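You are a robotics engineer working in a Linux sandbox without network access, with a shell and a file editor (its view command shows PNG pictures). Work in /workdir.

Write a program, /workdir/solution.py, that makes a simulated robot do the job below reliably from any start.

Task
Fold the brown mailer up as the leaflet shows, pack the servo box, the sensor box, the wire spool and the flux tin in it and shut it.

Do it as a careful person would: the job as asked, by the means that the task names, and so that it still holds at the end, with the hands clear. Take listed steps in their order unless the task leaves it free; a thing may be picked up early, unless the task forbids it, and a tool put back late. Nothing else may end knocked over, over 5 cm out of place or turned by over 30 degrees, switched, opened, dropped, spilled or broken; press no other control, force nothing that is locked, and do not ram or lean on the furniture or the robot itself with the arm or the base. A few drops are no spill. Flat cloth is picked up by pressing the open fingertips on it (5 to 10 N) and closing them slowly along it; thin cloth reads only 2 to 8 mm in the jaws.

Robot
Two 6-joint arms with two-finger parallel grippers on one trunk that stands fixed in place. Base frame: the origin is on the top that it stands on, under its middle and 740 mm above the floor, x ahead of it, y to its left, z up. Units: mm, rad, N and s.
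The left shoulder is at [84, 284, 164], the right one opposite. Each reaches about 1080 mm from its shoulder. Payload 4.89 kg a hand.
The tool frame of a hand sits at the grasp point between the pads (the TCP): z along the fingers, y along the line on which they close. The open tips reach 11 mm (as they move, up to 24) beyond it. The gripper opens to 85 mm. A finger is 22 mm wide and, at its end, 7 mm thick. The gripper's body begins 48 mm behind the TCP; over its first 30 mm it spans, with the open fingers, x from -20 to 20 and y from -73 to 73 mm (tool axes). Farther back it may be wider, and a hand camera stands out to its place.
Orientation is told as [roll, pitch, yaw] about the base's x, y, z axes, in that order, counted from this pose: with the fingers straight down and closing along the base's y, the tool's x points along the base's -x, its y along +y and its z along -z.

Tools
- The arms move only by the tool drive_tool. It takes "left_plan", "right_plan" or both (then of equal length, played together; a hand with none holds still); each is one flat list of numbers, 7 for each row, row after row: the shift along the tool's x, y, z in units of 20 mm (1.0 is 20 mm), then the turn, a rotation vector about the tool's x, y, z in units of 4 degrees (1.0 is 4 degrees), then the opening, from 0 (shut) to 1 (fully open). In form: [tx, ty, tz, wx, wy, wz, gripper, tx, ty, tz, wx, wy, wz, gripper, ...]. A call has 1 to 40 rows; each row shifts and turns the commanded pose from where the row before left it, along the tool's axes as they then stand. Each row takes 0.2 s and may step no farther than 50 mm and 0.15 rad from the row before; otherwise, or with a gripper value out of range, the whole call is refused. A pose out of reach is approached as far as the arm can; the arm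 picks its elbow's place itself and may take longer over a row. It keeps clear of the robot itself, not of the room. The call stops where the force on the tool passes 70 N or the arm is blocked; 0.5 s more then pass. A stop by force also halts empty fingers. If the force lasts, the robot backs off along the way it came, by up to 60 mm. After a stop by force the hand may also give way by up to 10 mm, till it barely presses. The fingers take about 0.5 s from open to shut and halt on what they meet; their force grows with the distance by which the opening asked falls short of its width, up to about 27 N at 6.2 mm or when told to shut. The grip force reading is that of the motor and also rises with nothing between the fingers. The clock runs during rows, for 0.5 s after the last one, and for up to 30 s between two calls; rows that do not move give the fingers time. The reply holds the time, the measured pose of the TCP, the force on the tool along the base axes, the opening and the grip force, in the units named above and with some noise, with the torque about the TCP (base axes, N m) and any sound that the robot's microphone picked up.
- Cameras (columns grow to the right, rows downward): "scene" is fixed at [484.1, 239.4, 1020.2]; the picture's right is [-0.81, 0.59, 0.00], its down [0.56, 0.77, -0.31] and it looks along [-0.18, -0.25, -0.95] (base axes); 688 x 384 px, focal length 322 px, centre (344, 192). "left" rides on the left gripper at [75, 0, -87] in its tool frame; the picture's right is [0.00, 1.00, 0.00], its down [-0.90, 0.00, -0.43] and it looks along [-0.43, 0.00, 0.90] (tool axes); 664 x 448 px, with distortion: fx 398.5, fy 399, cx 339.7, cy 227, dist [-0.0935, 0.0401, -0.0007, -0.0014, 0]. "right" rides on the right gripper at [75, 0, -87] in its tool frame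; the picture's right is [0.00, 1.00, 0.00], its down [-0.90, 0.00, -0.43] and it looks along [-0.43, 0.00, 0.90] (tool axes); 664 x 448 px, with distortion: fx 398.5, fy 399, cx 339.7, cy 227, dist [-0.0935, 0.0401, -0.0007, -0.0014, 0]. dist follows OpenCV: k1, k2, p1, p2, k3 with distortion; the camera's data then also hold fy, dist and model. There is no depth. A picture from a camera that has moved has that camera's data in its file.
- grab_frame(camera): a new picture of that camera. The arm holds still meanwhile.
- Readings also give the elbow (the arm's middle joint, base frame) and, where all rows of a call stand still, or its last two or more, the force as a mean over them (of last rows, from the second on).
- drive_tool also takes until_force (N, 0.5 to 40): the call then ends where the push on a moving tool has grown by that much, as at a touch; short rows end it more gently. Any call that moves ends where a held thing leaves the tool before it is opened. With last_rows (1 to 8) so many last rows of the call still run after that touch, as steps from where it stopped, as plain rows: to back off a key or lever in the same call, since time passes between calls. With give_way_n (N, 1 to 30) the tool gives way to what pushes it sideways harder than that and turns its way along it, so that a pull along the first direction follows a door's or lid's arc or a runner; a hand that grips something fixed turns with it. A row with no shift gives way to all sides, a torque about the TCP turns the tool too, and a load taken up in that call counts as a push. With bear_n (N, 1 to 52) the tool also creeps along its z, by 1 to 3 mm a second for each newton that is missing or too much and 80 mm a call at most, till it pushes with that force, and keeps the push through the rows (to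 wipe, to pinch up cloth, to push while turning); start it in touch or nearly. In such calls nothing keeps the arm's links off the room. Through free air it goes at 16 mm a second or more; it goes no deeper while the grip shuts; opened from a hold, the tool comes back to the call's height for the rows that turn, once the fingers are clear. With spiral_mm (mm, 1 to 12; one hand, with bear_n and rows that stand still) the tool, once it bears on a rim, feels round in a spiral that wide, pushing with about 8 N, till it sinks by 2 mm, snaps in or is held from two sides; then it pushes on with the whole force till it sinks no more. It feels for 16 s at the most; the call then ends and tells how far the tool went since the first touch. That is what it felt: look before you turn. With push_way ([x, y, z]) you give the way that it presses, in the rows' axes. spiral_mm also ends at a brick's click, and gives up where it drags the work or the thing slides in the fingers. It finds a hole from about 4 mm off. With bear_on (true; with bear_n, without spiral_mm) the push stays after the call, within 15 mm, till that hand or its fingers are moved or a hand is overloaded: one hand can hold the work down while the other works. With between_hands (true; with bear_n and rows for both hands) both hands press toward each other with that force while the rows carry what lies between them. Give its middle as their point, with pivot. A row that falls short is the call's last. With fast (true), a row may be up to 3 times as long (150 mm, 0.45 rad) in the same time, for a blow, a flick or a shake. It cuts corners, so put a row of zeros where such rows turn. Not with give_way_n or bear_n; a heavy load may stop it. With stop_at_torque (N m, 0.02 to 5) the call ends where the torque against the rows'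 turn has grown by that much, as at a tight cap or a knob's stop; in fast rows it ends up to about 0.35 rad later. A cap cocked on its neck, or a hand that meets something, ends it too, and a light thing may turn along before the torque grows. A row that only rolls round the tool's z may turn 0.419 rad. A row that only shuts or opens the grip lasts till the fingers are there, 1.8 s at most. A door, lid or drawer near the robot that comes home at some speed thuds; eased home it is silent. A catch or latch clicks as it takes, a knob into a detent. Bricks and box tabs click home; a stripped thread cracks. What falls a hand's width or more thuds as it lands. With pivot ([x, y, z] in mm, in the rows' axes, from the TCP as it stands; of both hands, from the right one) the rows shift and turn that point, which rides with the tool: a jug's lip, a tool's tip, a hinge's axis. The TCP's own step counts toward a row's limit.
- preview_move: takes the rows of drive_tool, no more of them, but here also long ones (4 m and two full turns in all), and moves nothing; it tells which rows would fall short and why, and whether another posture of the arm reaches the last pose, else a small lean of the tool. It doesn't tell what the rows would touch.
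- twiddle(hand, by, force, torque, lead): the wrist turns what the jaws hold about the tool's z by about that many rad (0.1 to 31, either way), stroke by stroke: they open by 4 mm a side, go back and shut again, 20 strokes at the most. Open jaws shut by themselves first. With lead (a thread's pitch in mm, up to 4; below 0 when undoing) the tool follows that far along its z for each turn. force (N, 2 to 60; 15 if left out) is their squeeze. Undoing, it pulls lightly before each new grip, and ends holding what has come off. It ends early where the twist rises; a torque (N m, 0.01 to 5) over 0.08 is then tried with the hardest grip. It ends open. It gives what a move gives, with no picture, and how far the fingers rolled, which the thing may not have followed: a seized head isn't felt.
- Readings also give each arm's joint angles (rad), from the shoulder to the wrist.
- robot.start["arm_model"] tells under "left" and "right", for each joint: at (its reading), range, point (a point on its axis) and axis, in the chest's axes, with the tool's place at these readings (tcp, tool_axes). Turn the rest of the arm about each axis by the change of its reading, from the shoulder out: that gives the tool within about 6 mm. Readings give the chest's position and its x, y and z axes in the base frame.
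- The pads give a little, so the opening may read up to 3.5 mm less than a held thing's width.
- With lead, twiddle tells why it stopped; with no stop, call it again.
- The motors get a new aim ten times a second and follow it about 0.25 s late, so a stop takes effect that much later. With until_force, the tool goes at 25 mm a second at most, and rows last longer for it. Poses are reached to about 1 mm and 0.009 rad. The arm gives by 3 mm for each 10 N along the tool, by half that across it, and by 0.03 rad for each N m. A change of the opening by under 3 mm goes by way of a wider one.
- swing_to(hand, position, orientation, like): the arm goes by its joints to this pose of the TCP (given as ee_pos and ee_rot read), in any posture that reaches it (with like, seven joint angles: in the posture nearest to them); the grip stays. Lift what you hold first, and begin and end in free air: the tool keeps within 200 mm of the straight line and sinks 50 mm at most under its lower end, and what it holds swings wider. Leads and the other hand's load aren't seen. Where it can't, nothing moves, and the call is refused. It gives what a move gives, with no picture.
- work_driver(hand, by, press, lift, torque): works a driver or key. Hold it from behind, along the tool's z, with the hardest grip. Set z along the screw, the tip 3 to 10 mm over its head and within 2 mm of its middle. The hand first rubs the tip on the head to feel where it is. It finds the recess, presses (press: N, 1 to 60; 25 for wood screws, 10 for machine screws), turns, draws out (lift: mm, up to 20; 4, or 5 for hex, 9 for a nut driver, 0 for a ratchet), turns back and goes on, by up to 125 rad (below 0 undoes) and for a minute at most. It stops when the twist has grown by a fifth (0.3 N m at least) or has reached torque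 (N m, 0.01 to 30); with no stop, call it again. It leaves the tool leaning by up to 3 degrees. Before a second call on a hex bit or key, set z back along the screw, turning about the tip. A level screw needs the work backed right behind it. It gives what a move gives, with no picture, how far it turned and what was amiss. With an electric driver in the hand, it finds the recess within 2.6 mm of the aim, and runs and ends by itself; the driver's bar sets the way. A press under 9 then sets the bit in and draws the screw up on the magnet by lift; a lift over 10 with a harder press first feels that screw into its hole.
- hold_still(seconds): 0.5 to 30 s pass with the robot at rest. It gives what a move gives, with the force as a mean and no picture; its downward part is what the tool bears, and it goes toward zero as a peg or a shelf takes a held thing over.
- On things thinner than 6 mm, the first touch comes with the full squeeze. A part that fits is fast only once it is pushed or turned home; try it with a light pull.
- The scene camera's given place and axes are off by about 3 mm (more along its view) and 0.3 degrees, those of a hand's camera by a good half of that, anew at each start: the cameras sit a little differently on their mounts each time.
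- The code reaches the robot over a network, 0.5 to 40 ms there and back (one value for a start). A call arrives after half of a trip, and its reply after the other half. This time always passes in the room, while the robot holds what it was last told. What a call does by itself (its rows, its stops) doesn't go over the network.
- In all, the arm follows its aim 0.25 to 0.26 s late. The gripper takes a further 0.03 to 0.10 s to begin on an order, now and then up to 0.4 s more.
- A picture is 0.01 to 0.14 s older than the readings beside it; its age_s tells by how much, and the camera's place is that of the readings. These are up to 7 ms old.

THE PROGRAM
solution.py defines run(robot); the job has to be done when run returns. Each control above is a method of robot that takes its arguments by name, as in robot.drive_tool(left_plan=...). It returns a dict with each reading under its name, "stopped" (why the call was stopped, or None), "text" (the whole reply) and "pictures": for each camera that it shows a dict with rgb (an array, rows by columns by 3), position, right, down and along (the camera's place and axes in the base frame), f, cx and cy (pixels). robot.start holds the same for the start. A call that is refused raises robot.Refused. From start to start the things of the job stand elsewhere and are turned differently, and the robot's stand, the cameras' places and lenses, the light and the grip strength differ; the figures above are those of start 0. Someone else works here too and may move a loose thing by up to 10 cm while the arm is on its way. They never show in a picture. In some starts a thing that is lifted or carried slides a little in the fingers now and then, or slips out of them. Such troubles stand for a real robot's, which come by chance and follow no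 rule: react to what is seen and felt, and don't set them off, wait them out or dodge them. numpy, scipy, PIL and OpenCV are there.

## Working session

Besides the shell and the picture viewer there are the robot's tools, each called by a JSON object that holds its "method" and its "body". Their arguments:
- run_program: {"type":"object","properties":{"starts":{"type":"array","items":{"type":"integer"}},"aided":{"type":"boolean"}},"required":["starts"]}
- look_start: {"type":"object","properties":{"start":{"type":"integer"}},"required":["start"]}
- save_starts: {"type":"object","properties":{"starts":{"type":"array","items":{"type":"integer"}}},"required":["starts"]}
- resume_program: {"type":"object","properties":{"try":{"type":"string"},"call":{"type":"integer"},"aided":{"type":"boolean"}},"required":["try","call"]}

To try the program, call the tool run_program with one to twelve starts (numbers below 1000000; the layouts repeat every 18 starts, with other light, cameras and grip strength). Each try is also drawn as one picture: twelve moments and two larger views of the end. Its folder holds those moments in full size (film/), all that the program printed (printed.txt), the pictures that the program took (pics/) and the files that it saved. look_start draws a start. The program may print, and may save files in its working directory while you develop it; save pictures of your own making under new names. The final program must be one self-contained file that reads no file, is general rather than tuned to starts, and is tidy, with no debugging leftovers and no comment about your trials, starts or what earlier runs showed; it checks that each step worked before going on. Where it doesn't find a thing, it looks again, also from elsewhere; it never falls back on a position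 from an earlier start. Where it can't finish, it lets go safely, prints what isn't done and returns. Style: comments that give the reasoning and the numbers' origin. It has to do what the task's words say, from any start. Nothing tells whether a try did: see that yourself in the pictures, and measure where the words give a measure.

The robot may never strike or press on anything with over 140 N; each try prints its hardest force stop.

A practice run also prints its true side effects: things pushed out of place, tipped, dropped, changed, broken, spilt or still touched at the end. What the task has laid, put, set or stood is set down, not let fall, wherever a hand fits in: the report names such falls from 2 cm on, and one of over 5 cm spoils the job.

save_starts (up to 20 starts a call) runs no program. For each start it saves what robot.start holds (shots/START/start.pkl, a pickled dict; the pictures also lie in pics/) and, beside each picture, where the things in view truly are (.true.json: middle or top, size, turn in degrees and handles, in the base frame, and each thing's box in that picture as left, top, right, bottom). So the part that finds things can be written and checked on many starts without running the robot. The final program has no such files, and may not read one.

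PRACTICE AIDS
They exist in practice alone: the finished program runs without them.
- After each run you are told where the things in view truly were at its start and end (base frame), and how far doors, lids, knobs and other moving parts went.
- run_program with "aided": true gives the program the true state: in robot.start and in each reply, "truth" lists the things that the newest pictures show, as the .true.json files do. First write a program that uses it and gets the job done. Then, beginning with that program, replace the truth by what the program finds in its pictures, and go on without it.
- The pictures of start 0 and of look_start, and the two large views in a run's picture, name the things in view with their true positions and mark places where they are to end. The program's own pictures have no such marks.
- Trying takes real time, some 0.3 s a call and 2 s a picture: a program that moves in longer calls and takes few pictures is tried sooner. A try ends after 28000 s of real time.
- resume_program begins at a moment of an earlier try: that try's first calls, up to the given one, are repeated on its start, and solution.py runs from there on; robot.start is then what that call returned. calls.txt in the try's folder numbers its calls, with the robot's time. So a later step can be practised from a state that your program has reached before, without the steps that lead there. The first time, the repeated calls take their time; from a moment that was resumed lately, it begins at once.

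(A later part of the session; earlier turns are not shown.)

```bash
cd /workdir/runs; for s in 20 21 32; do echo "=== $s"; grep "BAD\|\] (\|FAILED\|CRASH\|in box\|END\|Not \|FINAL\|\] pack" 045_start$s/log.txt | cut -c1-200; done
```

```text
=== 20
[262 t645]     glance m1.00 s0.00 moved [ 0.1  3.6 -0.3] err [-3.8 -2.5 -0.3]  BAD
[317 t760] pack the servo box
[331 t782]   brought out [180.6 307.4  84.3] [196.6 283.6  97.8] ('right', (-90, 15, 52), 72)
[347 t805]     things 347 right serv [ 0.8 -0.8  0.2  0. ] in box at [  1.1 -18.4  12. ] 0
[347 t805] pack the sensor box
[347 t805] (no hand can take the sensor box into the box)
[351 t814] (no hand can take the sensor box into the box)
[355 t817] (no hand can take the sensor box into the box)
[359 t840] (no hand can take the sensor box into the box)
[363 t843] (no hand can take the sensor box into the box)
[367 t846] (no hand can take the sensor box into the box)
[371 t872] (no hand can take the sensor box into the box)
[375 t875] (no hand can take the sensor box into the box)
[379 t878] (no hand can take the sensor box into the box)
[383 t899] (no hand can take the sensor box into the box)
[387 t902] Not finished: the sensor box does not get to its place.
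[387 t902] Not packed: sensor box, wire spool, flux tin
[387 t902] END cpu 121 real 2424 7677 2
=== 21
[41 t87] (the mailer does not look as it did)
[81 t164] (the mailer does not look as it did)
[168 t379]     look err [-0.6 -2.   0.5] back=70(+1) be-=90(+11) BAD
[177 t412]     look err [-0.2  2.3  0.6] front=90(+1) fe-=93(+4) be-=90(+11) BAD
[185 t433]     glance m1.00 s0.00 moved [-0.9 -2.9 -0.1] err [-1.6 -0.2 -0.6] be-=90(+11) BAD
[190 t440]     glance m0.78 s0.04 moved [0.4 0.7 0.2] err [-1.2  1.4  0.7] be-=90(+11) BAD
[197 t471]     look err [-1.7 -2.   0.5] back=70(-0) be+=93(+3) be-=90(+11) BAD
[199 t474]     glance m0.86 s0.01 moved [ 0.2 -0.3 -0.3] err [-1.5 -2.4  0.2] be-=90(+11) BAD
[206 t502]     look err [0.6 2.9 0.3] front=90(+1) fe+=91(+2) be-=90(+11) BAD
[208 t507]     glance m0.80 s0.00 moved [ 0.6 -1.3 -0.4] err [ 1.2  1.6 -0.1] be-=90(+11) BAD
[218 t531]     look err [1.6 2.9 0.8] o+=48(+0) be-=90(+11) BAD
[218 t531] (the hands find no way to roll the right side in)
[223 t570]     look err [-1.4 -1.   0.4] be-=89(+11) BAD
[226 t579]     glance m1.00 s0.00 moved [-0.3 -0.8  0.2] err [-1.7 -1.7  0.6] be-=89(+11) BAD
[234 t592]     glance m0.96 s0.00 moved [1.4 3.  0.7] err [-0.4 -1.7 -0.7] be-=88(+12) BAD
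[263 t654]     glance m1.00 s0.01 moved [-1.3 -2.5  0.1] err [-1.8 -1.1 -0.2] be-=85(+15) BAD
[318 t765] pack the servo box
[331 t784]   brought out [267.2 206.7  34.8] [319.8  64.9  -2.4] ('left', (90, -15, 52), 72)
[349 t810]     things 349 left serv [-3.5  0.4 -0.5  0. ] in box at [ -2.5 -16.8  12. ] 0
[349 t810] pack the sensor box
[362 t832]   brought out [280.9 350.8  27. ] [348.3 245.8  -9.2] ('left', (-90, 30, 50), 70)
[364 t835] (the sensor box is gone)
[396 t890] Not finished: the sensor box was not found.
[396 t890] Not packed: sensor box, wire spool, flux tin
[396 t890] END cpu 95 real 2438 7627 2
=== 32
[51 t133] (the mailer does not look as it did)
[142 t349]     look err [-0.2  0.5  0.2] back=44(-8) lid=1(+12) tuck=30(-4) BAD
[147 t356]     glance m0.96 s0.00 moved [-0.5  0.2  0.2] err [-1.1  0.2  0.4] back=43(-7) lid=1(+12) tuck=30(-4) BAD
[351 t840] pack the servo box
[387 t921]     things 387 right serv MISSED in box at [  1.2 -17.   12. ] -0
[389 t924]     things 389 right serv MISSED in box at [  1.2 -17.   12. ] -0 sens MISSED wire MISSED flux MISSED
[391 t926]     things 391 right serv MISSED in box at [  1.2 -17.   12. ] -0 sens [ 0.5 -1.7 -0.7 -0.5] wire [ 0.9 -0.3  0.   0. ] flux [ 0.2 -1.2  0.  -0.5]
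[393 t932]     things 393 right serv [-0.9 -0.3  0.5  0. ] in box at [  1.2 -17.   12. ] -0 sens MISSED wire MISSED flux MISSED
[393 t932] pack the sensor box
[393 t932] (no hand can take the sensor box into the box)
[397 t940] (no hand can take the sensor box into the box)
[401 t945] (no hand can take the sensor box into the box)
[405 t969] (no hand can take the sensor box into the box)
[409 t974] (no hand can take the sensor box into the box)
[413 t979] (no hand can take the sensor box into the box)
[417 t1002] (no hand can take the sensor box into the box)
[421 t1007] (no hand can take the sensor box into the box)
[425 t1012] (no hand can take the sensor box into the box)
[429 t1038] (no hand can take the sensor box into the box)
[433 t1043] Not finished: the sensor box does not get to its place.
[433 t1043] Not packed: sensor box, wire spool, flux tin
[433 t1043] END cpu 132 real 2637 7654 2
```

```bash
cd /workdir/runs; sed -n '/\[317 t760/,/\[367 /p' 045_start20/log.txt | cut -c1-220; echo; sed -n '/pack the servo/,/\[401 /p' 045_start32/log.txt | cut -c1-220; cat ../src/58_things.py
```

```text
[317 t760]       judge [317] right match 0.91 stray 0.01 sig [0.8 0.8 0.4] [0.0, 0.0, 0.0, 1.3] 0.4s
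[317 t760]     look err [-0.2 -1.8  0.1] back=90(-0) o+=90(+0) t+=95(-5) i+=86(+4) 
[317 t760] pack the servo box
[320 t767]     things 320 right serv [ 1.9 -1.1  0.5  0. ]
[331 t782]     things 331 right serv [ 1.6 -0.4  0.8  0. ]
[331 t782]   brought out [180.6 307.4  84.3] [196.6 283.6  97.8] ('right', (-90, 15, 52), 72)
[333 t784]     things 333 right serv [ 1.8 -0.7  0.8  0. ]
[340 t795]     glance m1.00 s0.00 moved [ 0.9  0.9 -0.3] err [ 1.  -1.3 -0.2]  
[340 t795]     slide_in 0.5 [-1.  -0.4 16.7]
[347 t805]     things 347 right serv [ 0.8 -0.8  0.2  0. ] in box at [  1.1 -18.4  12. ] 0
[347 t805] pack the sensor box
[347 t805] (no hand can take the sensor box into the box)
[349 t808]       judge [349] right match 0.90 stray 0.00 sig [0.8 0.8 0.4] [] 0.1s
[349 t808]     look err [-0.  -1.7  0. ]  
[351 t814]     things 351 left sens [-0.7 -1.2 -0.9 -0.5] wire [-0.4 -1.   0.   0. ] flux [-0.6 -1.4  0.  -0.5]
[351 t814] (no hand can take the sensor box into the box)
[353 t815]       judge [353] right match 0.92 stray 0.00 sig [0.8 0.8 0.5] [] 0.1s
[353 t815]     look err [-0.1 -1.7  0.1]  
[355 t817]     things 355 left sens [-0.7 -1.6  0.3 -0.5] wire [-0.8 -0.6  0.   0. ] flux [-1.2 -0.8  0.  -0.5]
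[355 t817] (no hand can take the sensor box into the box)
[357 t838]       judge [357] right match 0.92 stray 0.00 sig [0.8 0.8 0.5] [] 0.1s
[357 t838]     look err [-0.1 -1.8  0. ]  
[359 t840]     things 359 left sens [-0.7 -1.   0.3 -0.5] wire [-0.5 -0.5  0.   0. ] flux [-1.1 -0.6  0.  -0.5]
[359 t840] (no hand can take the sensor box into the box)
[361 t842]       judge [361] right match 0.91 stray 0.00 sig [0.8 0.8 0.5] [] 0.0s
[361 t842]     look err [-0.1 -1.7  0.1]  
[363 t843]     things 363 left sens [-0.7 -0.9  0.3 -0.5] wire [-0.6 -0.6  0.   0. ] flux [-0.4 -0.3  0.  -0.5]
[363 t843] (no hand can take the sensor box into the box)
[365 t845]       judge [365] right match 0.91 stray 0.00 sig [0.8 0.8 0.5] [] 0.1s
[365 t845]     look err [-0.1 -1.7  0. ]  
[367 t846]     things 367 left sens [-0.2 -1.3  0.3 -0.5] wire [-0.3 -0.6  0.   0. ] flux [-1.1 -0.6  0.  -0.5]

[351 t840] pack the servo box
[353 t849]     things 353 right serv MISSED sens [ 0.1  0.5  0.5 -0.5] wire [-0.3  1.3  0.   0. ] flux [ 0.5 -0.5  0.  -0.5]
[355 t856]     things 355 right serv MISSED sens MISSED wire MISSED flux MISSED
[356 t856]     things 356 scene serv [ 18.9 -14.4 -15.2   0. ]
[358 t862]     things 358 right serv [ 0.4 -0.7  0.7  0. ] sens [-0.2 -0.7 -0.4 -0.5] wire MISSED flux [ 0.2 -1.   0.  -0.5]
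[358 t862]   slide right clamp [-254.2   11.9 -136.9] [ 277.8 -184.1  -31.9] 21
[361 t876]     glance m1.00 s0.01 moved [-2.7  0.7  0.2] err [ 2.4 -0.3  0.3]  
[372 t900]     things 372 right serv [-0.6 -0.4 -0.5  0. ]
[379 t910]     glance m0.95 s0.00 moved [ 0.1 -0.5  0.1] err [ 0.7 -1.4  0.2]  
[379 t910]     slide_in 1.5 [ 1.1 -0.7 16.7]
[387 t921]     things 387 right serv MISSED in box at [  1.2 -17.   12. ] -0
[389 t924]     things 389 right serv MISSED in box at [  1.2 -17.   12. ] -0 sens MISSED wire MISSED flux MISSED
[391 t926]     things 391 right serv MISSED in box at [  1.2 -17.   12. ] -0 sens [ 0.5 -1.7 -0.7 -0.5] wire [ 0.9 -0.3  0.   0. ] flux [ 0.2 -1.2  0.  -0.5]
[393 t932]     things 393 right serv [-0.9 -0.3  0.5  0. ] in box at [  1.2 -17.   12. ] -0 sens MISSED wire MISSED flux MISSED
[393 t932] pack the sensor box
[393 t932] (no hand can take the sensor box into the box)
[395 t938]       judge [395] right match 0.94 stray 0.00 sig [0.8 0.8 0.5] [] 0.0s
[395 t938]     look err [ 1.5 -2.1 -0. ]  
[397 t940]     things 397 right sens [ 0.7 -0.7  0.5 -0.5] wire [ 0.9 -0.8  0.   0. ] flux [-0.2 -0.5  0.  -0.5]
[397 t940] (no hand can take the sensor box into the box)
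[399 t943]       judge [399] right match 0.92 stray 0.00 sig [0.8 0.8 0.5] [] 0.0s
[399 t943]     look err [ 1.8 -2.4 -0.1]  
[401 t945]     things 401 right sens [ 0.6 -0.5  0.5 -0.5] wire [ 1.  -0.5  0.   0. ] flux [-0.3 -0.8  0.  -0.5]

# ---------------------------------------------------------------------------- the things to pack
def ring(radius, z, count=20):
    return np.array([radius * heading(angle) + z * EZ for angle in np.arange(count) * 360 / count])


def frame(half_x, half_y, z):
    corners = np.array(rectangle(-half_x, half_x, -half_y, half_y))
    points = np.linspace(corners, np.roll(corners, -1, 0), 6, endpoint=False).reshape(-1, 2)
    return np.column_stack([points, np.full(len(points), z)])


class Thing:
    """A small box or a round thing, known by its colour: a hue and a least saturation in the plane of a
    View's two ratios. Its marks are rings of points that have to show that colour, or must not."""

    def __init__(self, name, size, hue, saturation, spot, coloured=None):
        self.name, self.size, self.hue, self.saturation, self.spot = name, np.array(size, float), hue, saturation, spot
        self.round, self.width, self.height = coloured is not None, size[0], size[2]
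        self.place, self.foot, self.packed = None, BOARD_TOP, False
        if self.round:  # only a ring of the top, between two radii, has the colour
            inner, outer = coloured
            marks = [(ring(outer - 1.5, self.height), 1), (ring(outer + 1.5, self.height), -1)]
            marks += [(ring(inner + 1.5, self.height), 1), (ring(inner - 1.5, self.height), -1)] * (inner > 0)
        else:
            marks = [(frame(*(self.size[:2] / 2 - 1.5 * sign), z), sign) for sign in SIDES for z in (0, self.height)]
        self.marks = np.vstack([points for points, _ in marks])
        self.signs = np.concatenate([np.full(len(points), sign) for points, sign in marks])

    def slab(self):
        outline = ring(self.width / 2, 0, 12)[:, :2] if self.round else centred(self.size)
        return Slab([*self.place[:2], self.foot + self.height / 2], turn(EZ, self.place[2]), outline, self.height / 2)

    def grips(self, leans=(0,)):
        """Ways to grip this thing, as (the camera's heading from the thing's own, lean toward it, width).
        Only an upright grip over a box's length is of use in the mailer."""
        sides = [(camera, self.width) for camera in (range(0, 360, 20) if self.round else (90, -90))]
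        sides += [(camera, self.size[1]) for camera in (0, 180) if any(leans) and not self.round]
        return [(camera, lean, width) for camera, width in sides for lean in leans]

    def gripped(self, camera, lean, width):
        """The tool's pose for a grip. Leaning pads reach past the middle, so that their lowest corners are there."""
        side = self.place[2] + camera
        R = tool_axes(side, lean, side)
        tips = np.r_[self.place[:2], self.foot + GRIP_HEIGHT + TIP[0] * abs(R[2, 0])] - 0.7 * TIP[0] * np.sign(lean) * heading(side)
        return tips - tip_reach(width) * R[:, 2], R

    def colour(self, view, pixel):
        """Where a view has this thing's colour, with the white label of a box filled in; a pixel is so many mm."""
        a, b = view.ratios[..., 0], view.ratios[..., 1]
        off_hue = np.abs(wrap(np.degrees(np.arctan2(b, a)) - self.hue[0]))
        image = ramp(off_hue, 1.3 * self.hue[1], self.hue[1]) * ramp(np.hypot(a, b), 0.8 * self.saturation, 1.2 * self.saturation)
        image = (image * view.free).astype(np.float32)
        return image if self.round else cv2.morphologyEx(image, cv2.MORPH_CLOSE, np.ones((int(9 / pixel) * 2 + 1,) * 2))

    def scores(self, view, image, points):
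        """For arrays of marks: the share of the coloured ones that show the colour, less that of the others."""
        values, free = view.read_all([image, view.free], points)
        shares = [(values * free)[..., side].sum(-1) / np.maximum(free[..., side].sum(-1), 0.6 * side.sum())
                  for side in (self.signs > 0, self.signs < 0)]
        return shares[0] - shares[1]

    def sought(self, view, support):
        """The best (score, place, foot) in a view. support gives the height of what lies under a point, or None off the table."""
        def on_plane(pixel, z):
            ray = (pixel - view.centre) / view.focal @ view.axes[:2] + view.axes[2]
            return view.eye + ray * (z - view.eye[2]) / min(ray[2], -0.05)

        pixel = length(on_plane(view.centre, self.height) - view.eye) / view.focal[0]
        image, best = self.colour(view, pixel), (0.0, None, None)
        _, _, sizes, middles = cv2.connectedComponentsWithStats((image > 0.5).astype(np.uint8))
        blobs = [i for i in np.argsort(-sizes[:, 4]) if i and sizes[i, 4] * pixel ** 2 > 80]
        for middle in middles[blobs[:5]]:
            foot = support(on_plane(middle, self.height + CARD))
            if foot is None:
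                continue
            start = on_plane(middle, foot + self.height * (1 if self.round else 0.6))[:2]
            places = [np.r_[start, yaw] for yaw in ([0] if self.round else range(0, 180, 45))]
            for blur in (3.0, 0.8):
                soft = cv2.GaussianBlur(image, (0, 0), max(blur / pixel, 0.5))
                score, place = max((climb(lambda p: self.scores(view, soft, placed(p, self.marks)[0] + foot * EZ), place,
                                          blur * np.array([1, 1, 0 if self.round else 3]), 2)[::-1] for place in places),
                                   key=lambda found: found[0])
                places = [place]
            best = max(best, (score, place, foot), key=lambda found: found[0])
        return best

    def slide_in(self, view, p, R):
        """How far this thing lies off the middle of the upright fingers that hold it, along the tool's x."""
        image, slides = self.colour(view, 0.3), np.arange(-14, 14.1, 0.5)
        marks = p - (tip_reach(self.width) + GRIP_HEIGHT) * EZ + self.marks @ np.array([R[:, 1], R[:, 0], EZ])
        scores = self.scores(view, cv2.GaussianBlur(image, (0, 0), 3), marks + slides[:, None, None] * R[:, 0])
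        return slides[np.argmax(scores - 0.005 * np.abs(slides))]


def things_to_pack():
    """The boxes lie side by side in the middle of the floor and go in first, for the fingers need
    the room at their ends; the round things then stand there, and are held from front and back."""
    return [Thing("servo box", (52, 36, 18), (58, 32), 0.22, (0, -18)),
            Thing("sensor box", (50, 34, 17), (180, 24), 0.42, (0, 26)),
            Thing("wire spool", (38, 38, 18), (-99, 13), 0.55, (-51, 1), coloured=(13.7, 19)),
            Thing("flux tin", (39, 39, 17), (-42, 17), 0.33, (51, 1), coloured=(0, 17.7))]
```

```bash
cd /workdir; sed -n 1,215p src/60_moves.py
```

```text
# ---------------------------------------------------------------------------- moves
TIP = np.array([11.0, 4.7, 23.8])  # half width, half thickness and reach of the shut fingertips


# A crease that is held for some seconds keeps this share of its bend and springs back by the rest.
SET_SHARE = 0.59
GRIP_HEIGHT = 5.0  # of the fingertips above the foot of a thing that they pick up


class Move:
    """One way for one hand to do a piece of work, as key poses in the mailer's frame. It comes
    in from free air at the first key and is back in free air at the last.

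    A key is (position, axes, folds): folds are the crease angles that the mailer has then."""

    def __init__(self, keys, opening=0.0, touches=(), cost=0.0, clamps=False, **details):
        self.p, self.R = np.array([k[0] for k in keys]), np.array([k[1] for k in keys])
        self.folds = [k[2] for k in keys]
        self.openings = np.broadcast_to(opening, len(keys))
        self.opening, self.touches, self.cost, self.clamps = self.openings.max(), touches, cost, clamps
        self.snug = 0.0  # how much the gripper's balls overstate it in a place where it is known to fit
        self.newtons = 7.0  # about how hard it pushes
        self.entry = self.p, self.R  # differs for a hold that moves its panel once it has it
        self.__dict__.update(details)

    def poses(self, mailer, entering=False):
        return list(zip(*mailer.to_base(*(self.entry if entering else (self.p, self.R)))))


def card_slack(slabs, p, R, opening, touches=()):
    """By how much a gripper keeps more than its due gap from the card and the table. Its pads
    are left out for the panels that they are meant to touch, and for those that lie flat."""
    balls, radii = place_gripper(p, R, opening)
    raised = {name: slab for name, slab in slabs.items() if slab.corners()[:, 2].max() > CARD}
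    free = [slab for name, slab in raised.items() if name not in touches]
    touched = [slab for name, slab in raised.items() if name in touches]
    heights = balls[..., 2] - radii
    return np.minimum.reduce([slab_gap(free, balls, radii) - CARD_GAP,
                              slab_gap(touched, balls[..., PAD_BALLS:, :], radii[PAD_BALLS:]),
                              heights[..., PAD_BALLS:].min(-1) - CARD - CARD_GAP,
                              10 * (heights.min(-1) + 1.5)])


def tip_against(R, point, way, opening=0.0, finger=0):
    """The TCP position at which the fingertips, pushing that way, just touch a point: both of
    them shut, or one (at plus or minus y) of the open hand."""
    along, half = R.T[:2] @ way, TIP[:2] / [1, 1 + abs(finger)]
    corner = R[:, :2] @ (half * np.tanh(4 * along))
    corner += way * (half @ np.abs(along) - corner @ way)
    return point - corner - R @ [0, finger * (opening / 2 + half[1]), tip_reach(opening)]


def flap_tool(outward, lean=0.0, sideways=0.0, spin=0.0):
    """Tool axes for work on a flap: the flat side of the fingers faces the flap, the wrist
    leans away from it and sideways along its crease."""
    out = heading(outward)
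    return turn(np.cross(EZ, out), lean) @ turn(out, sideways) @ tool_axes(outward + spin)


def pushing(folds, slab, way, edge, R, overlap, rides, *finger):
    """The key at which the fingers push a panel at the point edge of its free rim, reaching
    past the rim by overlap. If the rim rides on fingers that stand steeper than the panel,
    the overlap is taken along them."""
    rim, inward = slab.at(*edge, -CARD / 2), slab.axes[:, 2]
    along = slab.axes[:, :2] @ way
    if rides and R[:, 2] @ inward < 0:
        across = np.cross(along, inward)
        along = -unit(R[:, 2] - across * (R[:, 2] @ across))
        inward = np.cross(across, along)
    return tip_against(R, rim - overlap * along, inward, *finger), R, folds


def backed_off(key, by, folds=None):
    """The key moved by a vector, or by a distance back along the fingers."""
    p, R, own = key
    return p + (by if np.ndim(by) else -by * R[:, 2]), R, folds or own


def pressing(tips, R, opening, cost, folds=None, touches=()):
    key = tips - tip_reach(opening) * R[:, 2], R, folds
    above = backed_off(key, 8 * EZ)
    return Move([backed_off(above, 90), backed_off(above, 30), above, key], opening, touches, cost)


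def presses(name, xs, ys, opening):
    """Ways to hold the blank by pressing a panel on the table with both fingertips, which are
    spread so that it cannot swivel round them. They keep out of the slots at the floor's ends."""
    moves, panel = [], fold_up(FLAT)[name]
    for x, y, side, lean in itertools.product(xs, ys, range(0, 360, 30), (0, 15, -15, 28, -28, 40, -40)):
        R = tool_axes(side, lean, side)
        tips = np.array([x, y, CARD + TIP[0] * abs(np.sin(np.radians(lean)))])
        both = tips[:2] + np.outer(SIDES, R[:2, 1]) * opening / 2
        if (both @ panel.normals.T - panel.offsets).max() < -12 and np.abs(np.abs(both[:, 0]) - SIDE_X).min() > 23:
            moves.append(pressing(tips, R, opening, abs(lean) / 20))
    return moves


def clamps(points, along, opening, leans=(0, 15, 30, -15, -30)):
    """Ways to hold the mailer by gripping an upright wall that runs along a heading, with the fingertips
    at one of some points."""
    moves = []
    for point, camera, lean in itertools.product(points, (0, 180), leans):
        R = tool_axes(along + camera, lean, along)
        key = point - TIP[2] * R[:, 2], R, None
        moves.append(Move([backed_off(key, 100), backed_off(key, 55), backed_off(key, 15), key], opening,
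                          cost=abs(lean) / 25, clamps=True))
    return moves


def ear_clamps(folds, s):
    """The back wall sags under the lid, and then its ears stand too high for a side flap to be rolled over
    them. These holds take it by one ear and set it upright."""
    holds = clamps([(s * EAR_X, y, 24) for y in (26, 36)], 90, 24, (0, -10, -20, -30, -40))
    crease, sag = np.array([0, WALL_Y, CARD / 2]), turn(EX, folds["back"] - 90)
    for hold in holds:
        hold.entry = crease + (hold.p - crease) @ sag.T, sag @ hold.R
    return holds


ON_FLOOR = presses("floor", (-54, -27, 0, 27, 54), (-28, 0, 28), 54)
ON_SIDE_FLAPS = [hold for s in SIDES for hold in presses(("inner", s), (s * 185,), (-10, 10), 54)]
ON_LID = presses("lid", (-30, 0, 30), (180, 200), 54)
ON_FRONT = clamps([(x, -WALL_Y, 28) for x in (-50, -28, 28, 50)], 0, 26)
ON_DOUBLE_WALL = {s: clamps([(s * DOUBLE_WALL_X, y, 28) for y in (0, -20, 20)], 90, 36) for s in SIDES}


def picks(folds, names, edges, angle, newtons):
    """Ways to start a flap that lies flat: the fingertips press on its rim, toward its crease
    (or pair of creases), and take it up by friction. The lift itself is done by feel."""
    moves, out = [], np.array([*PANELS[names[-1]][2], 0.0])
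    outward, raised = np.degrees(np.arctan2(out[1], out[0])), {**folds, **{n: angle / len(names) for n in names}}
    crease = np.mean([PANELS[n][1] for n in names], 0)
    for edge, sideways, spin in itertools.product(edges, (0, 12, -12, 24, -24), (0, 180)):
        R = flap_tool(outward, 0, sideways, spin)
        low = np.array([0, 0, TIP[1] * abs(np.sin(np.radians(sideways)))]) - TIP[2] * R[:, 2] + TIP[0] * out
        start = np.array([*edge, 0.0]) + low + 6 * out + 6 * EZ, R, folds
        end = fold_up(raised)[names[-1]].at(*edge, -CARD / 2) + low, R, raised
        free = backed_off(end, 28 * out)
        moves.append(Move([backed_off(start, 60 * EZ), start, end, free, backed_off(free, 40 * EZ)], touches=names,
                          cost=abs(sideways) / 12, angle=angle, out=out, radius=(edge - crease) @ out[:2], newtons=newtons))
    return moves


def between(folds, changes, count):
    """So many steps of folds, ending at the changed ones."""
    return [{**folds, **{name: folds[name] + t * (angle - folds[name]) for name, angle in changes.items()}}
            for t in np.arange(1, count + 1) / count]


def with_clear_entry(moves):
    """On its way in a hand must not come down on a rim, the place of which is known to about 5 mm.
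    So it comes in farther from its flap if that helps, or not at all."""
    raised = [slab for slab in fold_up(moves[0].folds[0]).values() if slab.corners()[:, 2].max() > CARD]
    p, R = np.array([move.p[:3] for move in moves]), np.array([move.R[:1] for move in moves])
    shifts = np.array([0, 4, 8, 12])[:, None, None] * unit(p[:, 1] - p[:, 2])
    lines = np.linspace(p[:, 0], p[:, 1], 7, axis=1) + shifts[:, :, None]
    gaps = np.minimum(slab_gap(raised, *place_gripper(lines, R, moves[0].openings[0])).min(-1), 10)
    for i, move in enumerate(moves):
        move.p[:2] += shifts[gaps[:, i].argmax(), i]
        move.cost += (10 - gaps[:, i].max()) / 2
    return [move for move, gap in zip(moves, gaps.max(0)) if gap > min(5, gaps.max() - 1)]


def sweeps(stages, peak, ways, touches, rides=True, heights=None, leave=16, turn_within=1.8, opening=0.0):
    """Moves that push a flap through a list of stages, each (folds, the panel pushed, how far
    from the flap's rim), and pause at the peak one. Each way is (a point of the rim, the
    tool's axes at the start and at the peak, a cost)."""
    slabs = [fold_up(folds)[name] for folds, name, _ in stages]
    way = PANELS[stages[0][1]][2]
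    first_push, last_push = slabs[0].axes[:, 2], slabs[-1].axes[:, 2]
    normals = np.array([slab.axes[:, 2] for slab in slabs])
    turned = np.r_[0, np.cumsum(length(np.diff(normals, axis=0)))]
    turned = np.minimum(turned / min(turn_within, 0.75 * turned[peak]), 1)
    moves = []
    for edge, first, last, cost in ways:
        twist = Rotation.from_matrix(last @ first.T).as_rotvec()
        tools = Rotation.from_rotvec(turned[:, None] * twist).as_matrix() @ first
        finger = -np.sign(first[:2, 1] @ way) if opening else 0
        keys = [pushing(folds, slab, way, edge, R, overlap, rides, opening, finger)
                for (folds, _, overlap), slab, R in zip(stages, slabs, tools)]
        if heights is not None:
            keys = [(p * [1, 1, 0] + EZ * (h + TIP @ np.abs(R[2])), R, folds) for (p, R, folds), h in zip(keys, heights)]
        near = backed_off(keys[0], -16 * unit(first_push * [1, 1, 0] if first_push[2] > 0 else first_push))
        free = backed_off(keys[-1], -leave * last_push)
        moves.append(Move([backed_off(near, 60), near] + keys + [free, backed_off(free, 70)], opening, touches,
                          cost=cost, peak=peak + 2))
    return with_clear_entry(moves)


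def stages_of(name, overlap, folds, changes, count, last_overlap=None):
    overlaps = np.linspace(overlap, overlap if last_overlap is None else last_overlap, count + 1)[1:]
    return [(f, name, o) for f, o in zip(between(folds, changes, count), overlaps)]


# A wall stays upright only after it was bent to 150 degrees. From 135 on its ears meet the side
# flaps and have to bend backward, which takes 11 N; the arm gives by 3 degrees' worth under that.
WALL_OVERBEND, EARS_FOULED = 153.0, -30.0


def overbent(folds, wall):
    return {**folds, wall: WALL_OVERBEND, **{(wall + " ear", s): EARS_FOULED for s in SIDES}}


def sprung_back(folds, before):
    return {name: SET_SHARE * angle if angle != before[name] else angle for name, angle in folds.items()}


def front_pushes(folds):
    """At the end the fingertips slide toward the crease, so that they press nearly straight down."""
    over, peak = {**folds, "front": 130}, overbent(folds, "front")
    there = [(folds, "front", 11)] + stages_of("front", 11, folds, over, 8) + stages_of("front", 11, over, peak, 3, 19)
    back = stages_of("front", 19, peak, sprung_back(peak, folds), 4, 11)
    ways = [((x, -WALL_Y - WALL_HEIGHT), *[flap_tool(-90, lean, sideways, spin)] * 2, abs(sideways) / 12 + abs(lean - 15) / 20)
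            for x, lean, sideways, spin in itertools.product((-50, -30, 30, 50), (0, 15, 30), (0, 20, -20), (0, 180))]
```

```bash
cd /workdir; sed -n 216,520p src/60_moves.py
```

```text
    return sweeps(there + back, len(there) - 1, ways, ["front"])


LID_STOPPED = 82.0  # how steep the lid stands while it leans on the holding hand


def _lid_raised(folds, count, angle):
    """A push on the far end of a chain of panels bends the crease with the longest lever, and the
    others only give a little."""
    loaded = {**folds, "back": folds["back"] + 12, "lid": folds["lid"] + 9, "tuck": folds["tuck"] + 4}
    return [(folds, "tuck", 15), (loaded, "tuck", 15)] + stages_of("tuck", 15, loaded, {**loaded, "back": angle}, count)


def _lid_ways(leans, spins):
    return [((x, TUCK_END), flap_tool(90, lean, sideways, spin), flap_tool(90, last_lean, sideways, spin),
             abs(sideways) / 20 + abs(x) / 40)
            for x, (lean, last_lean), sideways, spin in itertools.product((0, -35, 35), leans, (0, 20, -20), spins)]


def back_raises(folds):
    """The back wall is raised by the lid and the tuck flap on it."""
    there = _lid_raised(folds, 8, 92)
    back = stages_of("tuck", 15, there[-1][0], {**folds, "back": SET_SHARE * 92}, 4)
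    return sweeps(there + back, len(there) - 1, _lid_ways(((0, 0), (12, 12), (25, 25)), (0, 180)), ["tuck", "lid"])


def back_overbends(folds):
    """The fingertips stand the lid up, slide down it and overbend the wall itself. The holding hand
    stops the lid meanwhile, so that it is bent backward and stays out of the way from then on."""
    there = _lid_raised(folds, 3, 84)
    up, slid = there[-1][0], {**folds, "back": 96, "lid": -4}
    over = {**slid, "back": 130, "lid": LID_STOPPED - 130}
    peak = {**overbent(folds, "back"), "lid": LID_STOPPED - WALL_OVERBEND}
    rest = sprung_back(peak, folds)
    eased = {**rest, "back": 120}
    there += ([({**up, "back": 88, "lid": 6}, "lid", 58), ({**slid, "back": 92, "lid": 2}, "lid", 110), (slid, "back", 174)]
              + stages_of("back", 174, slid, over, 3) + stages_of("back", 174, over, peak, 3, 184))
    back = (stages_of("back", 184, peak, eased, 3, 174) + [(eased, "lid", 130)] + stages_of("lid", 70, eased, rest, 3))
    return sweeps(there + back, len(there) - 1, _lid_ways(((25, 38), (38, 38), (25, 46), (38, 46)), (0, 30, -30, 90, -90)),
                  ["tuck", "lid", "back"], leave=50)


def lid_stops(folds):
    """Ways to press on the floor with shut fingers so that the lid meets the hand at about that steepness."""
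    holds = []
    for x, y, camera, lean, side in itertools.product((-40, 0, 40), (-21, -14, -7, 0), range(-150, 0, 30), (15, 22, 30), (-60, -90, -120)):
        R = tool_axes(camera, lean, side)
        holds.append(pressing(np.array([x, y, CARD + TIP[:2] @ np.abs(R[2, :2])]), R, 0.0, lean / 40))
    balls = place_gripper(np.array([h.p[3] for h in holds]), np.array([h.R[3] for h in holds]), 0.0)
    gaps = [slab_gap([slabs[name] for name in ("back", "lid", "tuck")], *balls)
            for slabs in (fold_up({**folds, "back": 150, "lid": steep - 150}) for steep in LID_STOPPED + np.array([-20, -10, 0, 10]))]
    return [hold for hold, gap in zip(holds, np.transpose(gaps)) if gap[:3].min() > 0 > gap[3]]


def ear_pushes(folds, name, angle=150):
    """An ear is pushed low down. At first the fingertips rise, so that it does not dig into the floor;
    then they sink, or it would pull its wall over backward."""
    s, toward, peak = name[1], np.sign(PANELS[name][1][1]), {**folds, name: angle}
    stages = ([(folds, name, 13)] + stages_of(name, 13, folds, peak, 10)
              + stages_of(name, 13, peak, sprung_back(peak, folds), 3))
    out, inward = (0 if s > 0 else 180), -s * toward
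    leans = [(lean, aside) * 2 for lean, aside in ((0, 0), (15, 0), (28, 0), (40, 0), (20, 50), (20, -50))]
    leans += [(lean, 0, 25, 45) for lean in (0, 20, 35)]
    ways = [((s * 141.5, toward * 74), tool_axes(side, lean, out + inward * aside), tool_axes(side, last_lean, out + inward * last_aside),
             (lean + last_lean) / 60) for (lean, aside, last_lean, last_aside), side in itertools.product(leans, range(0, 360, 30))]
    return sweeps(stages, 10, ways, [name], rides=False, heights=[11, 11, 12, 14, 17, 20, 20, *np.linspace(18, 8, 7)])


ROLL_OPENING, ASTRIDE = 56.0, 34.0


def _side_raised(folds, s, count):
    outer, top, inner = ("outer", s), ("top", s), ("inner", s)
    loaded = {**folds, outer: max(folds[outer], 12) + 2, top: folds[top] + 6, inner: folds[inner] + 5}
    return [(loaded, inner, 14)] + stages_of(inner, 14, loaded, {outer: 90}, count)


def side_raises(folds, s):
    """The side flap comes up about its innermost crease till it meets the ears."""
    there = _side_raised(folds, s, 6)
    back = stages_of(("inner", s), 14, there[-1][0], sprung_back(there[-1][0], folds), 3)
    ways = [((s * INNER_END, y), *[flap_tool(90 - 90 * s, lean, s * sideways, spin) for lean in (30, last_lean)],
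             abs(sideways) / 12 + abs(y) / 12)
            for y, last_lean, sideways, spin in itertools.product((0, -12), (0, 15), (0, 12, 24, -12), (0, 180))]
    return sweeps(there + back, len(there) - 1, ways, [("inner", s), ("top", s)])


def side_rolls(folds, s):
    """The inner finger of the open hand rolls the flap over the ears and down into the box. Pushed close to
    its creases, the flap bends at the first of them as far as it can; as it sinks, the finger drags toward
    its rim, which keeps the outer wall drawn in. Then the hand stands astride the double wall."""
    top, inner = ("top", s), ("inner", s)
    there = [(folds, inner, 14)] + _side_raised(folds, s, 3)
    for changes, overlaps, count in (({top: 92, inner: 14}, (14, 28), 5), ({top: 97, inner: 56}, (28, 8), 5)):
        there += stages_of(inner, overlaps[0], there[-1][0], changes, count, overlaps[1])
    ways = [((s * INNER_END, y), *[turn(EX, sideways) @ tool_axes(camera, lean, 90 - 90 * s) for lean in (first_lean, 0)],
             abs(sideways) / 12 + abs(y) / 12)
            for y, first_lean, sideways, camera in itertools.product((0, -10), (30, 20), (0, 10, 20, -10), (90, -90))]
    moves = []
    for move in sweeps(there, len(there) - 1, ways, [], turn_within=3.3, opening=ROLL_OPENING):
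        keys = list(zip(move.p, move.R, move.folds))[:move.peak + 1]
        moves.append(_with_pinch(keys, [ROLL_OPENING] * len(keys), s, move.cost, move.peak))
    return moves


def _astride(s, y, R, height, opening):
    """The TCP position at which the outer finger lies on the outer wall, its tip at that height."""
    tips = np.array([s * (SIDE_X + CARD / 2 + 1 - opening / 2), y, height + TIP[0] * abs(R[2, 0])])
    return tips - tip_reach(opening) * R[:, 2]


def _with_pinch(keys, openings, s, cost, peak):
    """A roll's last keys: astride the double wall, shut on it, rubbed down it, and pressing on its top."""
    p, R, folds = keys[-1]
    y, home = p[1] + TIP[2] * R[1, 2], {**folds, ("top", s): 90, ("inner", s): 90}
    pinch = _astride(s, y, R, 12, 11), R, home
    top = np.array([s * (DOUBLE_WALL_X - 3), y, BOX_HEIGHT + 3 + TIP[0] * abs(R[2, 0])]) - TIP[2] * R[:, 2], R, home
    tail = [(_astride(s, y, R, 12, ASTRIDE), R, folds), pinch, backed_off(pinch, -7.5 * EZ), backed_off(top, 10), top, backed_off(top, 30)]
    return Move(keys + tail, openings + [ASTRIDE, 11, ASTRIDE, ASTRIDE, 0, 0], double_wall(s), cost, peak=peak)


def side_rerolls(folds, s):
    """A side flap that has sprung out again lies over the ears like a hook. The outer finger of the leaning hand
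    stands the wall up while the inner one passes over the hook; as the hand comes upright, that one takes it down."""
    outer, wide, moves = ("outer", s), 80.0, []
    stages = [folds] + between(folds, {outer: 90}, 4)
    tops = [fold_up(f)[outer].at(s * TOP_X, 0) for f in stages]
    # Stages, where the outer fingertip is (out and up), the hand's lean as a share of the first one, and its opening.
    course = [(f, abs(top[0]), top[2] - 9, 1, wide) for f, top in zip(stages, tops)]
    course += [(stages[-1], SIDE_X, 50, 1, opening) for opening in (70, 60, 50)]
    course += [({**stages[-1], ("top", s): 90, ("inner", s): inner}, SIDE_X, height, share, opening)
               for inner, height, share, opening in ((25, 45, 0.5, 43), (50, 36, 0, 38))]
    for y, sideways, camera, lean in itertools.product((0, -10), (0, 10, 20, -10), (90, -90), (30, 22)):
        keys = []
        for f, wall, height, share, opening in course:
            R = turn(EX, sideways) @ tool_axes(camera, share * lean, 90 - 90 * s)
            finger = R[:, 1] * np.sign(s * R[0, 1]) * opening / 2
            tip = np.array([s * (wall + CARD / 2 + 1), y, height + TIP[0] * abs(R[2, 0])])
            keys.append((tip - finger - tip_reach(opening) * R[:, 2], R, f))
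        near = backed_off(keys[0], 12 * s * EX)
        moves.append(_with_pinch([backed_off(near, 70), near] + keys, [wide, wide] + [stage[-1] for stage in course], s,
                                 abs(sideways) / 12 + abs(y) / 12, len(stages) + 1))
    return with_clear_entry(moves)


def wall_top_holds(s):
    """Ways to hold the box beside the lid's way: both fingertips press on the outer edge of a double wall."""
    holds = []
    for y, lean, camera in itertools.product((-15, 0, 15), (22, 30), (0, 180)):
        R, out = tool_axes(camera, lean, 90 - 90 * s), turn(s * EY, lean) @ (s * EX)
        holds.append(pressing(np.array([s * (SIDE_X + 0.8), y, BOX_HEIGHT - 0.7]) + 4.5 * out, R, 64.0, (lean - 22) / 10))
    return holds


def tuck_grip(folds, x, sideways, spin):
    """The key at which the fingers, coming over its rim, lie flat on the tuck flap."""
    tuck = fold_up(folds)["tuck"]
    R = tuck.axes @ turn(EZ, sideways) @ np.column_stack([EX, EZ, -EY]) @ turn(EZ, spin)
    return tuck.at(x, TUCK_Y + 12 + TIP[0] * abs(np.sin(np.radians(sideways)))) - TIP[2] * R[:, 2], R, folds


def tuck_clamps(folds):
    """Ways to keep the lid from swinging, by gripping its tuck flap."""
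    keys = [(tuck_grip(folds, x, sideways, spin), abs(sideways) / 25)
            for x, sideways, spin in itertools.product((0, -40, 40), (0, 15, -15, 30, -30), (0, 180))]
    return [Move([backed_off(key, 105), backed_off(key, 60), backed_off(key, 15), key], 48.0, cost=cost, clamps=True)
            for key, cost in keys]


WING_OVERBEND, TUCK_BEND = 158.0, 102.0


def wing_pushes(folds, s):
    """A wing slips past the double wall only if it springs back to no less than a right angle."""
    name = "wing", s
    peak = {**folds, name: WING_OVERBEND}
    stages = [(folds, name, 13)] + stages_of(name, 13, folds, peak, 10) + stages_of(name, 13, peak, sprung_back(peak, folds), 3)
    out, reclined = 90 - 90 * s, turn(EX, (folds["back"] + folds["lid"] - 90) / 2)
    ways = [((s * 132, 180), reclined @ tool_axes(side, lean, out), tool_axes(side, last_lean, out - s * aside), (lean + last_lean - 60) / 40)
            for lean, last_lean, aside, side in itertools.product((25, 45), (35, 50), (20, 50, 80), range(0, 360, 30))]
    return sweeps(stages, 10, ways, [name], leave=22)


def tuck_bends(folds):
    """The gripped tuck flap is turned about its crease. It is not overbent: its spring is what keeps the lid shut."""
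    peak = {**folds, "tuck": TUCK_BEND}
    stages = [folds] + between(folds, peak, 7) + between(peak, sprung_back(peak, folds), 3)
    moves = []
    for x, sideways, spin in itertools.product((0, -30, 30), (0, 20, -20), (0, 180)):
        keys = [tuck_grip(f, x, sideways, spin) for f in stages]
        keys = [backed_off(keys[0], 105), backed_off(keys[0], 60)] + keys + [backed_off(keys[-1], 60), backed_off(keys[-1], 90)]
        moves.append(Move(keys, [48.0] * 3 + [24.0] * (len(keys) - 3), ["tuck"], abs(sideways) / 20 + abs(x) / 40, peak=9))
    return moves


SHUT_OPENING, TUCK_ENTRY = 46.0, 119.0


def lid_sweeps(folds):
    """The front fingertip draws the lid along by its tuck flap, till the rear one bears on the lid. From there
    on the two hold the corner between them at a fixed angle and turn with it: the flap's rim clears the front
    wall only if it is bent by 104 degrees or more. Once it is in, the rear finger presses the lid down alone."""
    start, stages, moves = folds["lid"], [], []
    corners = [(start, folds["tuck"], 12), (min(start + 14, max(start, 24)), folds["tuck"] + 10, 12)]
    corners += [(max(lid, start), *tuck) for lid, *tuck in ((25, 82, 15), (36, 100, 17), (45, TUCK_ENTRY, 17))]
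    corners += [(lid, TUCK_ENTRY, 17) for lid in (54, 62, 70)]
    for first, second in zip(corners, corners[1:]):
        for lid, tuck, overlap in np.linspace(first, second, int(np.ceil(max(second[0] - first[0], 1) / 12)) + 1)[bool(stages):]:
            stages.append(({**folds, "lid": lid, "tuck": tuck}, overlap))
    closing = [({**folds, "lid": lid, "tuck": tuck}, lean) for lid, tuck, lean in ((70, 103, 25), (80, 97, 22), (90, 90, 20))]
    tucks, lids = [fold_up(f)["tuck"] for f, _ in stages], [fold_up(f)["lid"] for f, _ in closing]
    for x, sideways, camera in itertools.product((0, -25, 25), (0, 12, -12), (0, 180)):
        def tool(lean):
            return turn(EY, sideways) @ tool_axes(camera, lean, -90)
        front = -np.sign(tool(0)[1, 1])
        keys = [pushing(f, tuck, (0, 1), (x, TUCK_END), tool(max(f["lid"] - 45, 0)), overlap, False, SHUT_OPENING, front)
                for (f, overlap), tuck in zip(stages, tucks)]
        keys += [(tip_against(tool(lean), lid.at(x, TUCK_Y - 22, -CARD / 2), lid.axes[:, 2], SHUT_OPENING, -front), tool(lean), f)
                 for (f, lean), lid in zip(closing, lids)]
        near = backed_off(keys[0], 16 * unit(tucks[0].axes[:, 2] * [0, -1, -1]))
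        moves.append(Move([backed_off(near, 60), near] + keys + [backed_off(keys[-1], 60 * EZ)], SHUT_OPENING,
                          ["tuck", "lid", "front"], abs(sideways) / 12 + abs(x) / 30))
    return with_clear_entry(moves)


LID_PLAY = 4.0  # mm; the front of a lid that is pressed home stands no higher than this above the walls


def lid_presses(folds):
    """The shut fingertips come down on the lid, a little behind the tuck flap's crease."""
    point, moves = fold_up(folds)["lid"].at(0, TUCK_Y - 20, -CARD / 2), []
    for camera, lean in itertools.product(range(0, 360, 45), (0, 15, -15)):
        R = tool_axes(camera, lean, camera)
        key = tip_against(R, point, -EZ), R, folds
        moves.append(Move([backed_off(key, by * EZ) for by in (80, 30, LID_PLAY, 0)], 0.0, ["lid", "tuck"], abs(lean) / 15))
    return moves


def stowings(folds, spot, across, width):
    """Ways to lower a thing, held GRIP_HEIGHT above its foot, to a spot of the floor, with the fingers closing along a heading."""
    moves = []
    for camera in (across + 90, across - 90):
        key = np.array([*spot, CARD + GRIP_HEIGHT + tip_reach(width)]), tool_axes(camera), folds
        moves.append(Move([backed_off(key, 110), backed_off(key, 70), backed_off(key, 8), key], width + 7, snug=9.0))
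    return moves


def tilted(p, R, s):
    """A pose that rides along as the mailer is tipped by 8 degrees to lift one side flap off the table."""
    edge, tip = np.array([-s * SIDE_X, 0, 0]), turn(-s * EY, 8)
    return edge + (p - edge) @ tip.T, tip @ R


def usable(holds, stages, leaning=()):
    """The card slack of holds that come in before some stages, stay through them and leave after them."""
    p, R = np.array([h.p for h in holds]), np.array([h.R for h in holds])
    openings, slack = np.array([h.opening for h in holds]), np.full(len(holds), 1e3)
    for folds, key in [(f, 3) for f in stages[::2]] + [(f, k) for f in (stages[-1], stages[0]) for k in (2, 1, 0)]:
        slabs = {name: slab for name, slab in fold_up(folds).items() if key < 3 or name not in leaning}
        for width in np.unique(openings):
            alive = (slack > 0) & (openings == width)
            slack[alive] = np.minimum(slack[alive], card_slack(slabs, p[alive, key], R[alive, key], width))
    return slack


def swivel_costs(moves, holds):
    """Fingertips that only press on the blank resist about 1 N m, so they should be in line with the push."""
    def tips(some, key):
        return np.array([m.p[key] + TIP[2] * m.R[key, :, 2] for m in some])

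    ways = unit((tips(moves, 2) - tips(moves, 1)) * [1, 1, 0] + 1e-6)
    torques = np.cross(ways[:, None], tips(holds, 3) - tips(moves, 2)[:, None])[..., 2] * [[m.newtons] for m in moves]
    return (torques / 600) ** 2 * [not hold.clamps for hold in holds]


class Choice:
    """Moves of one kind, with their costs and a few of their keys for a first sifting."""

    def __init__(self, moves, costs, keys):
        self.moves, self.costs, self.opening = moves, costs, max(m.opening for m in moves)
        self.p, self.R = np.array([m.p[keys] for m in moves]), np.array([m.R[keys] for m in moves])

    def sift(self, room, mailer, hand, among):
        """Rough merits (minus infinity where a move is ruled out) and the arm's balls."""
        merit, among = np.full(len(self.moves), -np.inf), np.flatnonzero(among)
        q, reach = inverse_kinematics(hand, *mailer.to_base(self.p[among], self.R[among]))
        among, q = among[reach.min(1) > 0], q[reach.min(1) > 0]
        slack, balls, radii = room.arm_slack(hand, q, self.opening, rough=True)
        merit[among] = comfort(slack.min(1) + 3) - self.costs[among]
        return merit, dict(zip(among, balls)), radii


class Task:
    """The moves of a working hand and, if it needs one, the holds that go with them. Whatever
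    does not depend on where the mailer stands is worked out here, once."""

    def __init__(self, moves, holds=(), leaning=(), tilt=0, fetch_from=None):
        self.held, self.tilt, self.fetch_from, self.work, self.holds = bool(holds), tilt, fetch_from, None, None
        self.stages, openings, touches = moves[0].folds, moves[0].openings, moves[0].touches
        p, R = np.array([m.p for m in moves]), np.array([m.R for m in moves])
        slack = np.full(len(moves), 1e3)
        for k, folds in enumerate(self.stages):
            alive = slack > 0
            slack[alive] = np.minimum(slack[alive], 
                                      card_slack(fold_up(folds), p[alive, k], R[alive, k], openings[k], touches) + moves[0].snug)
```

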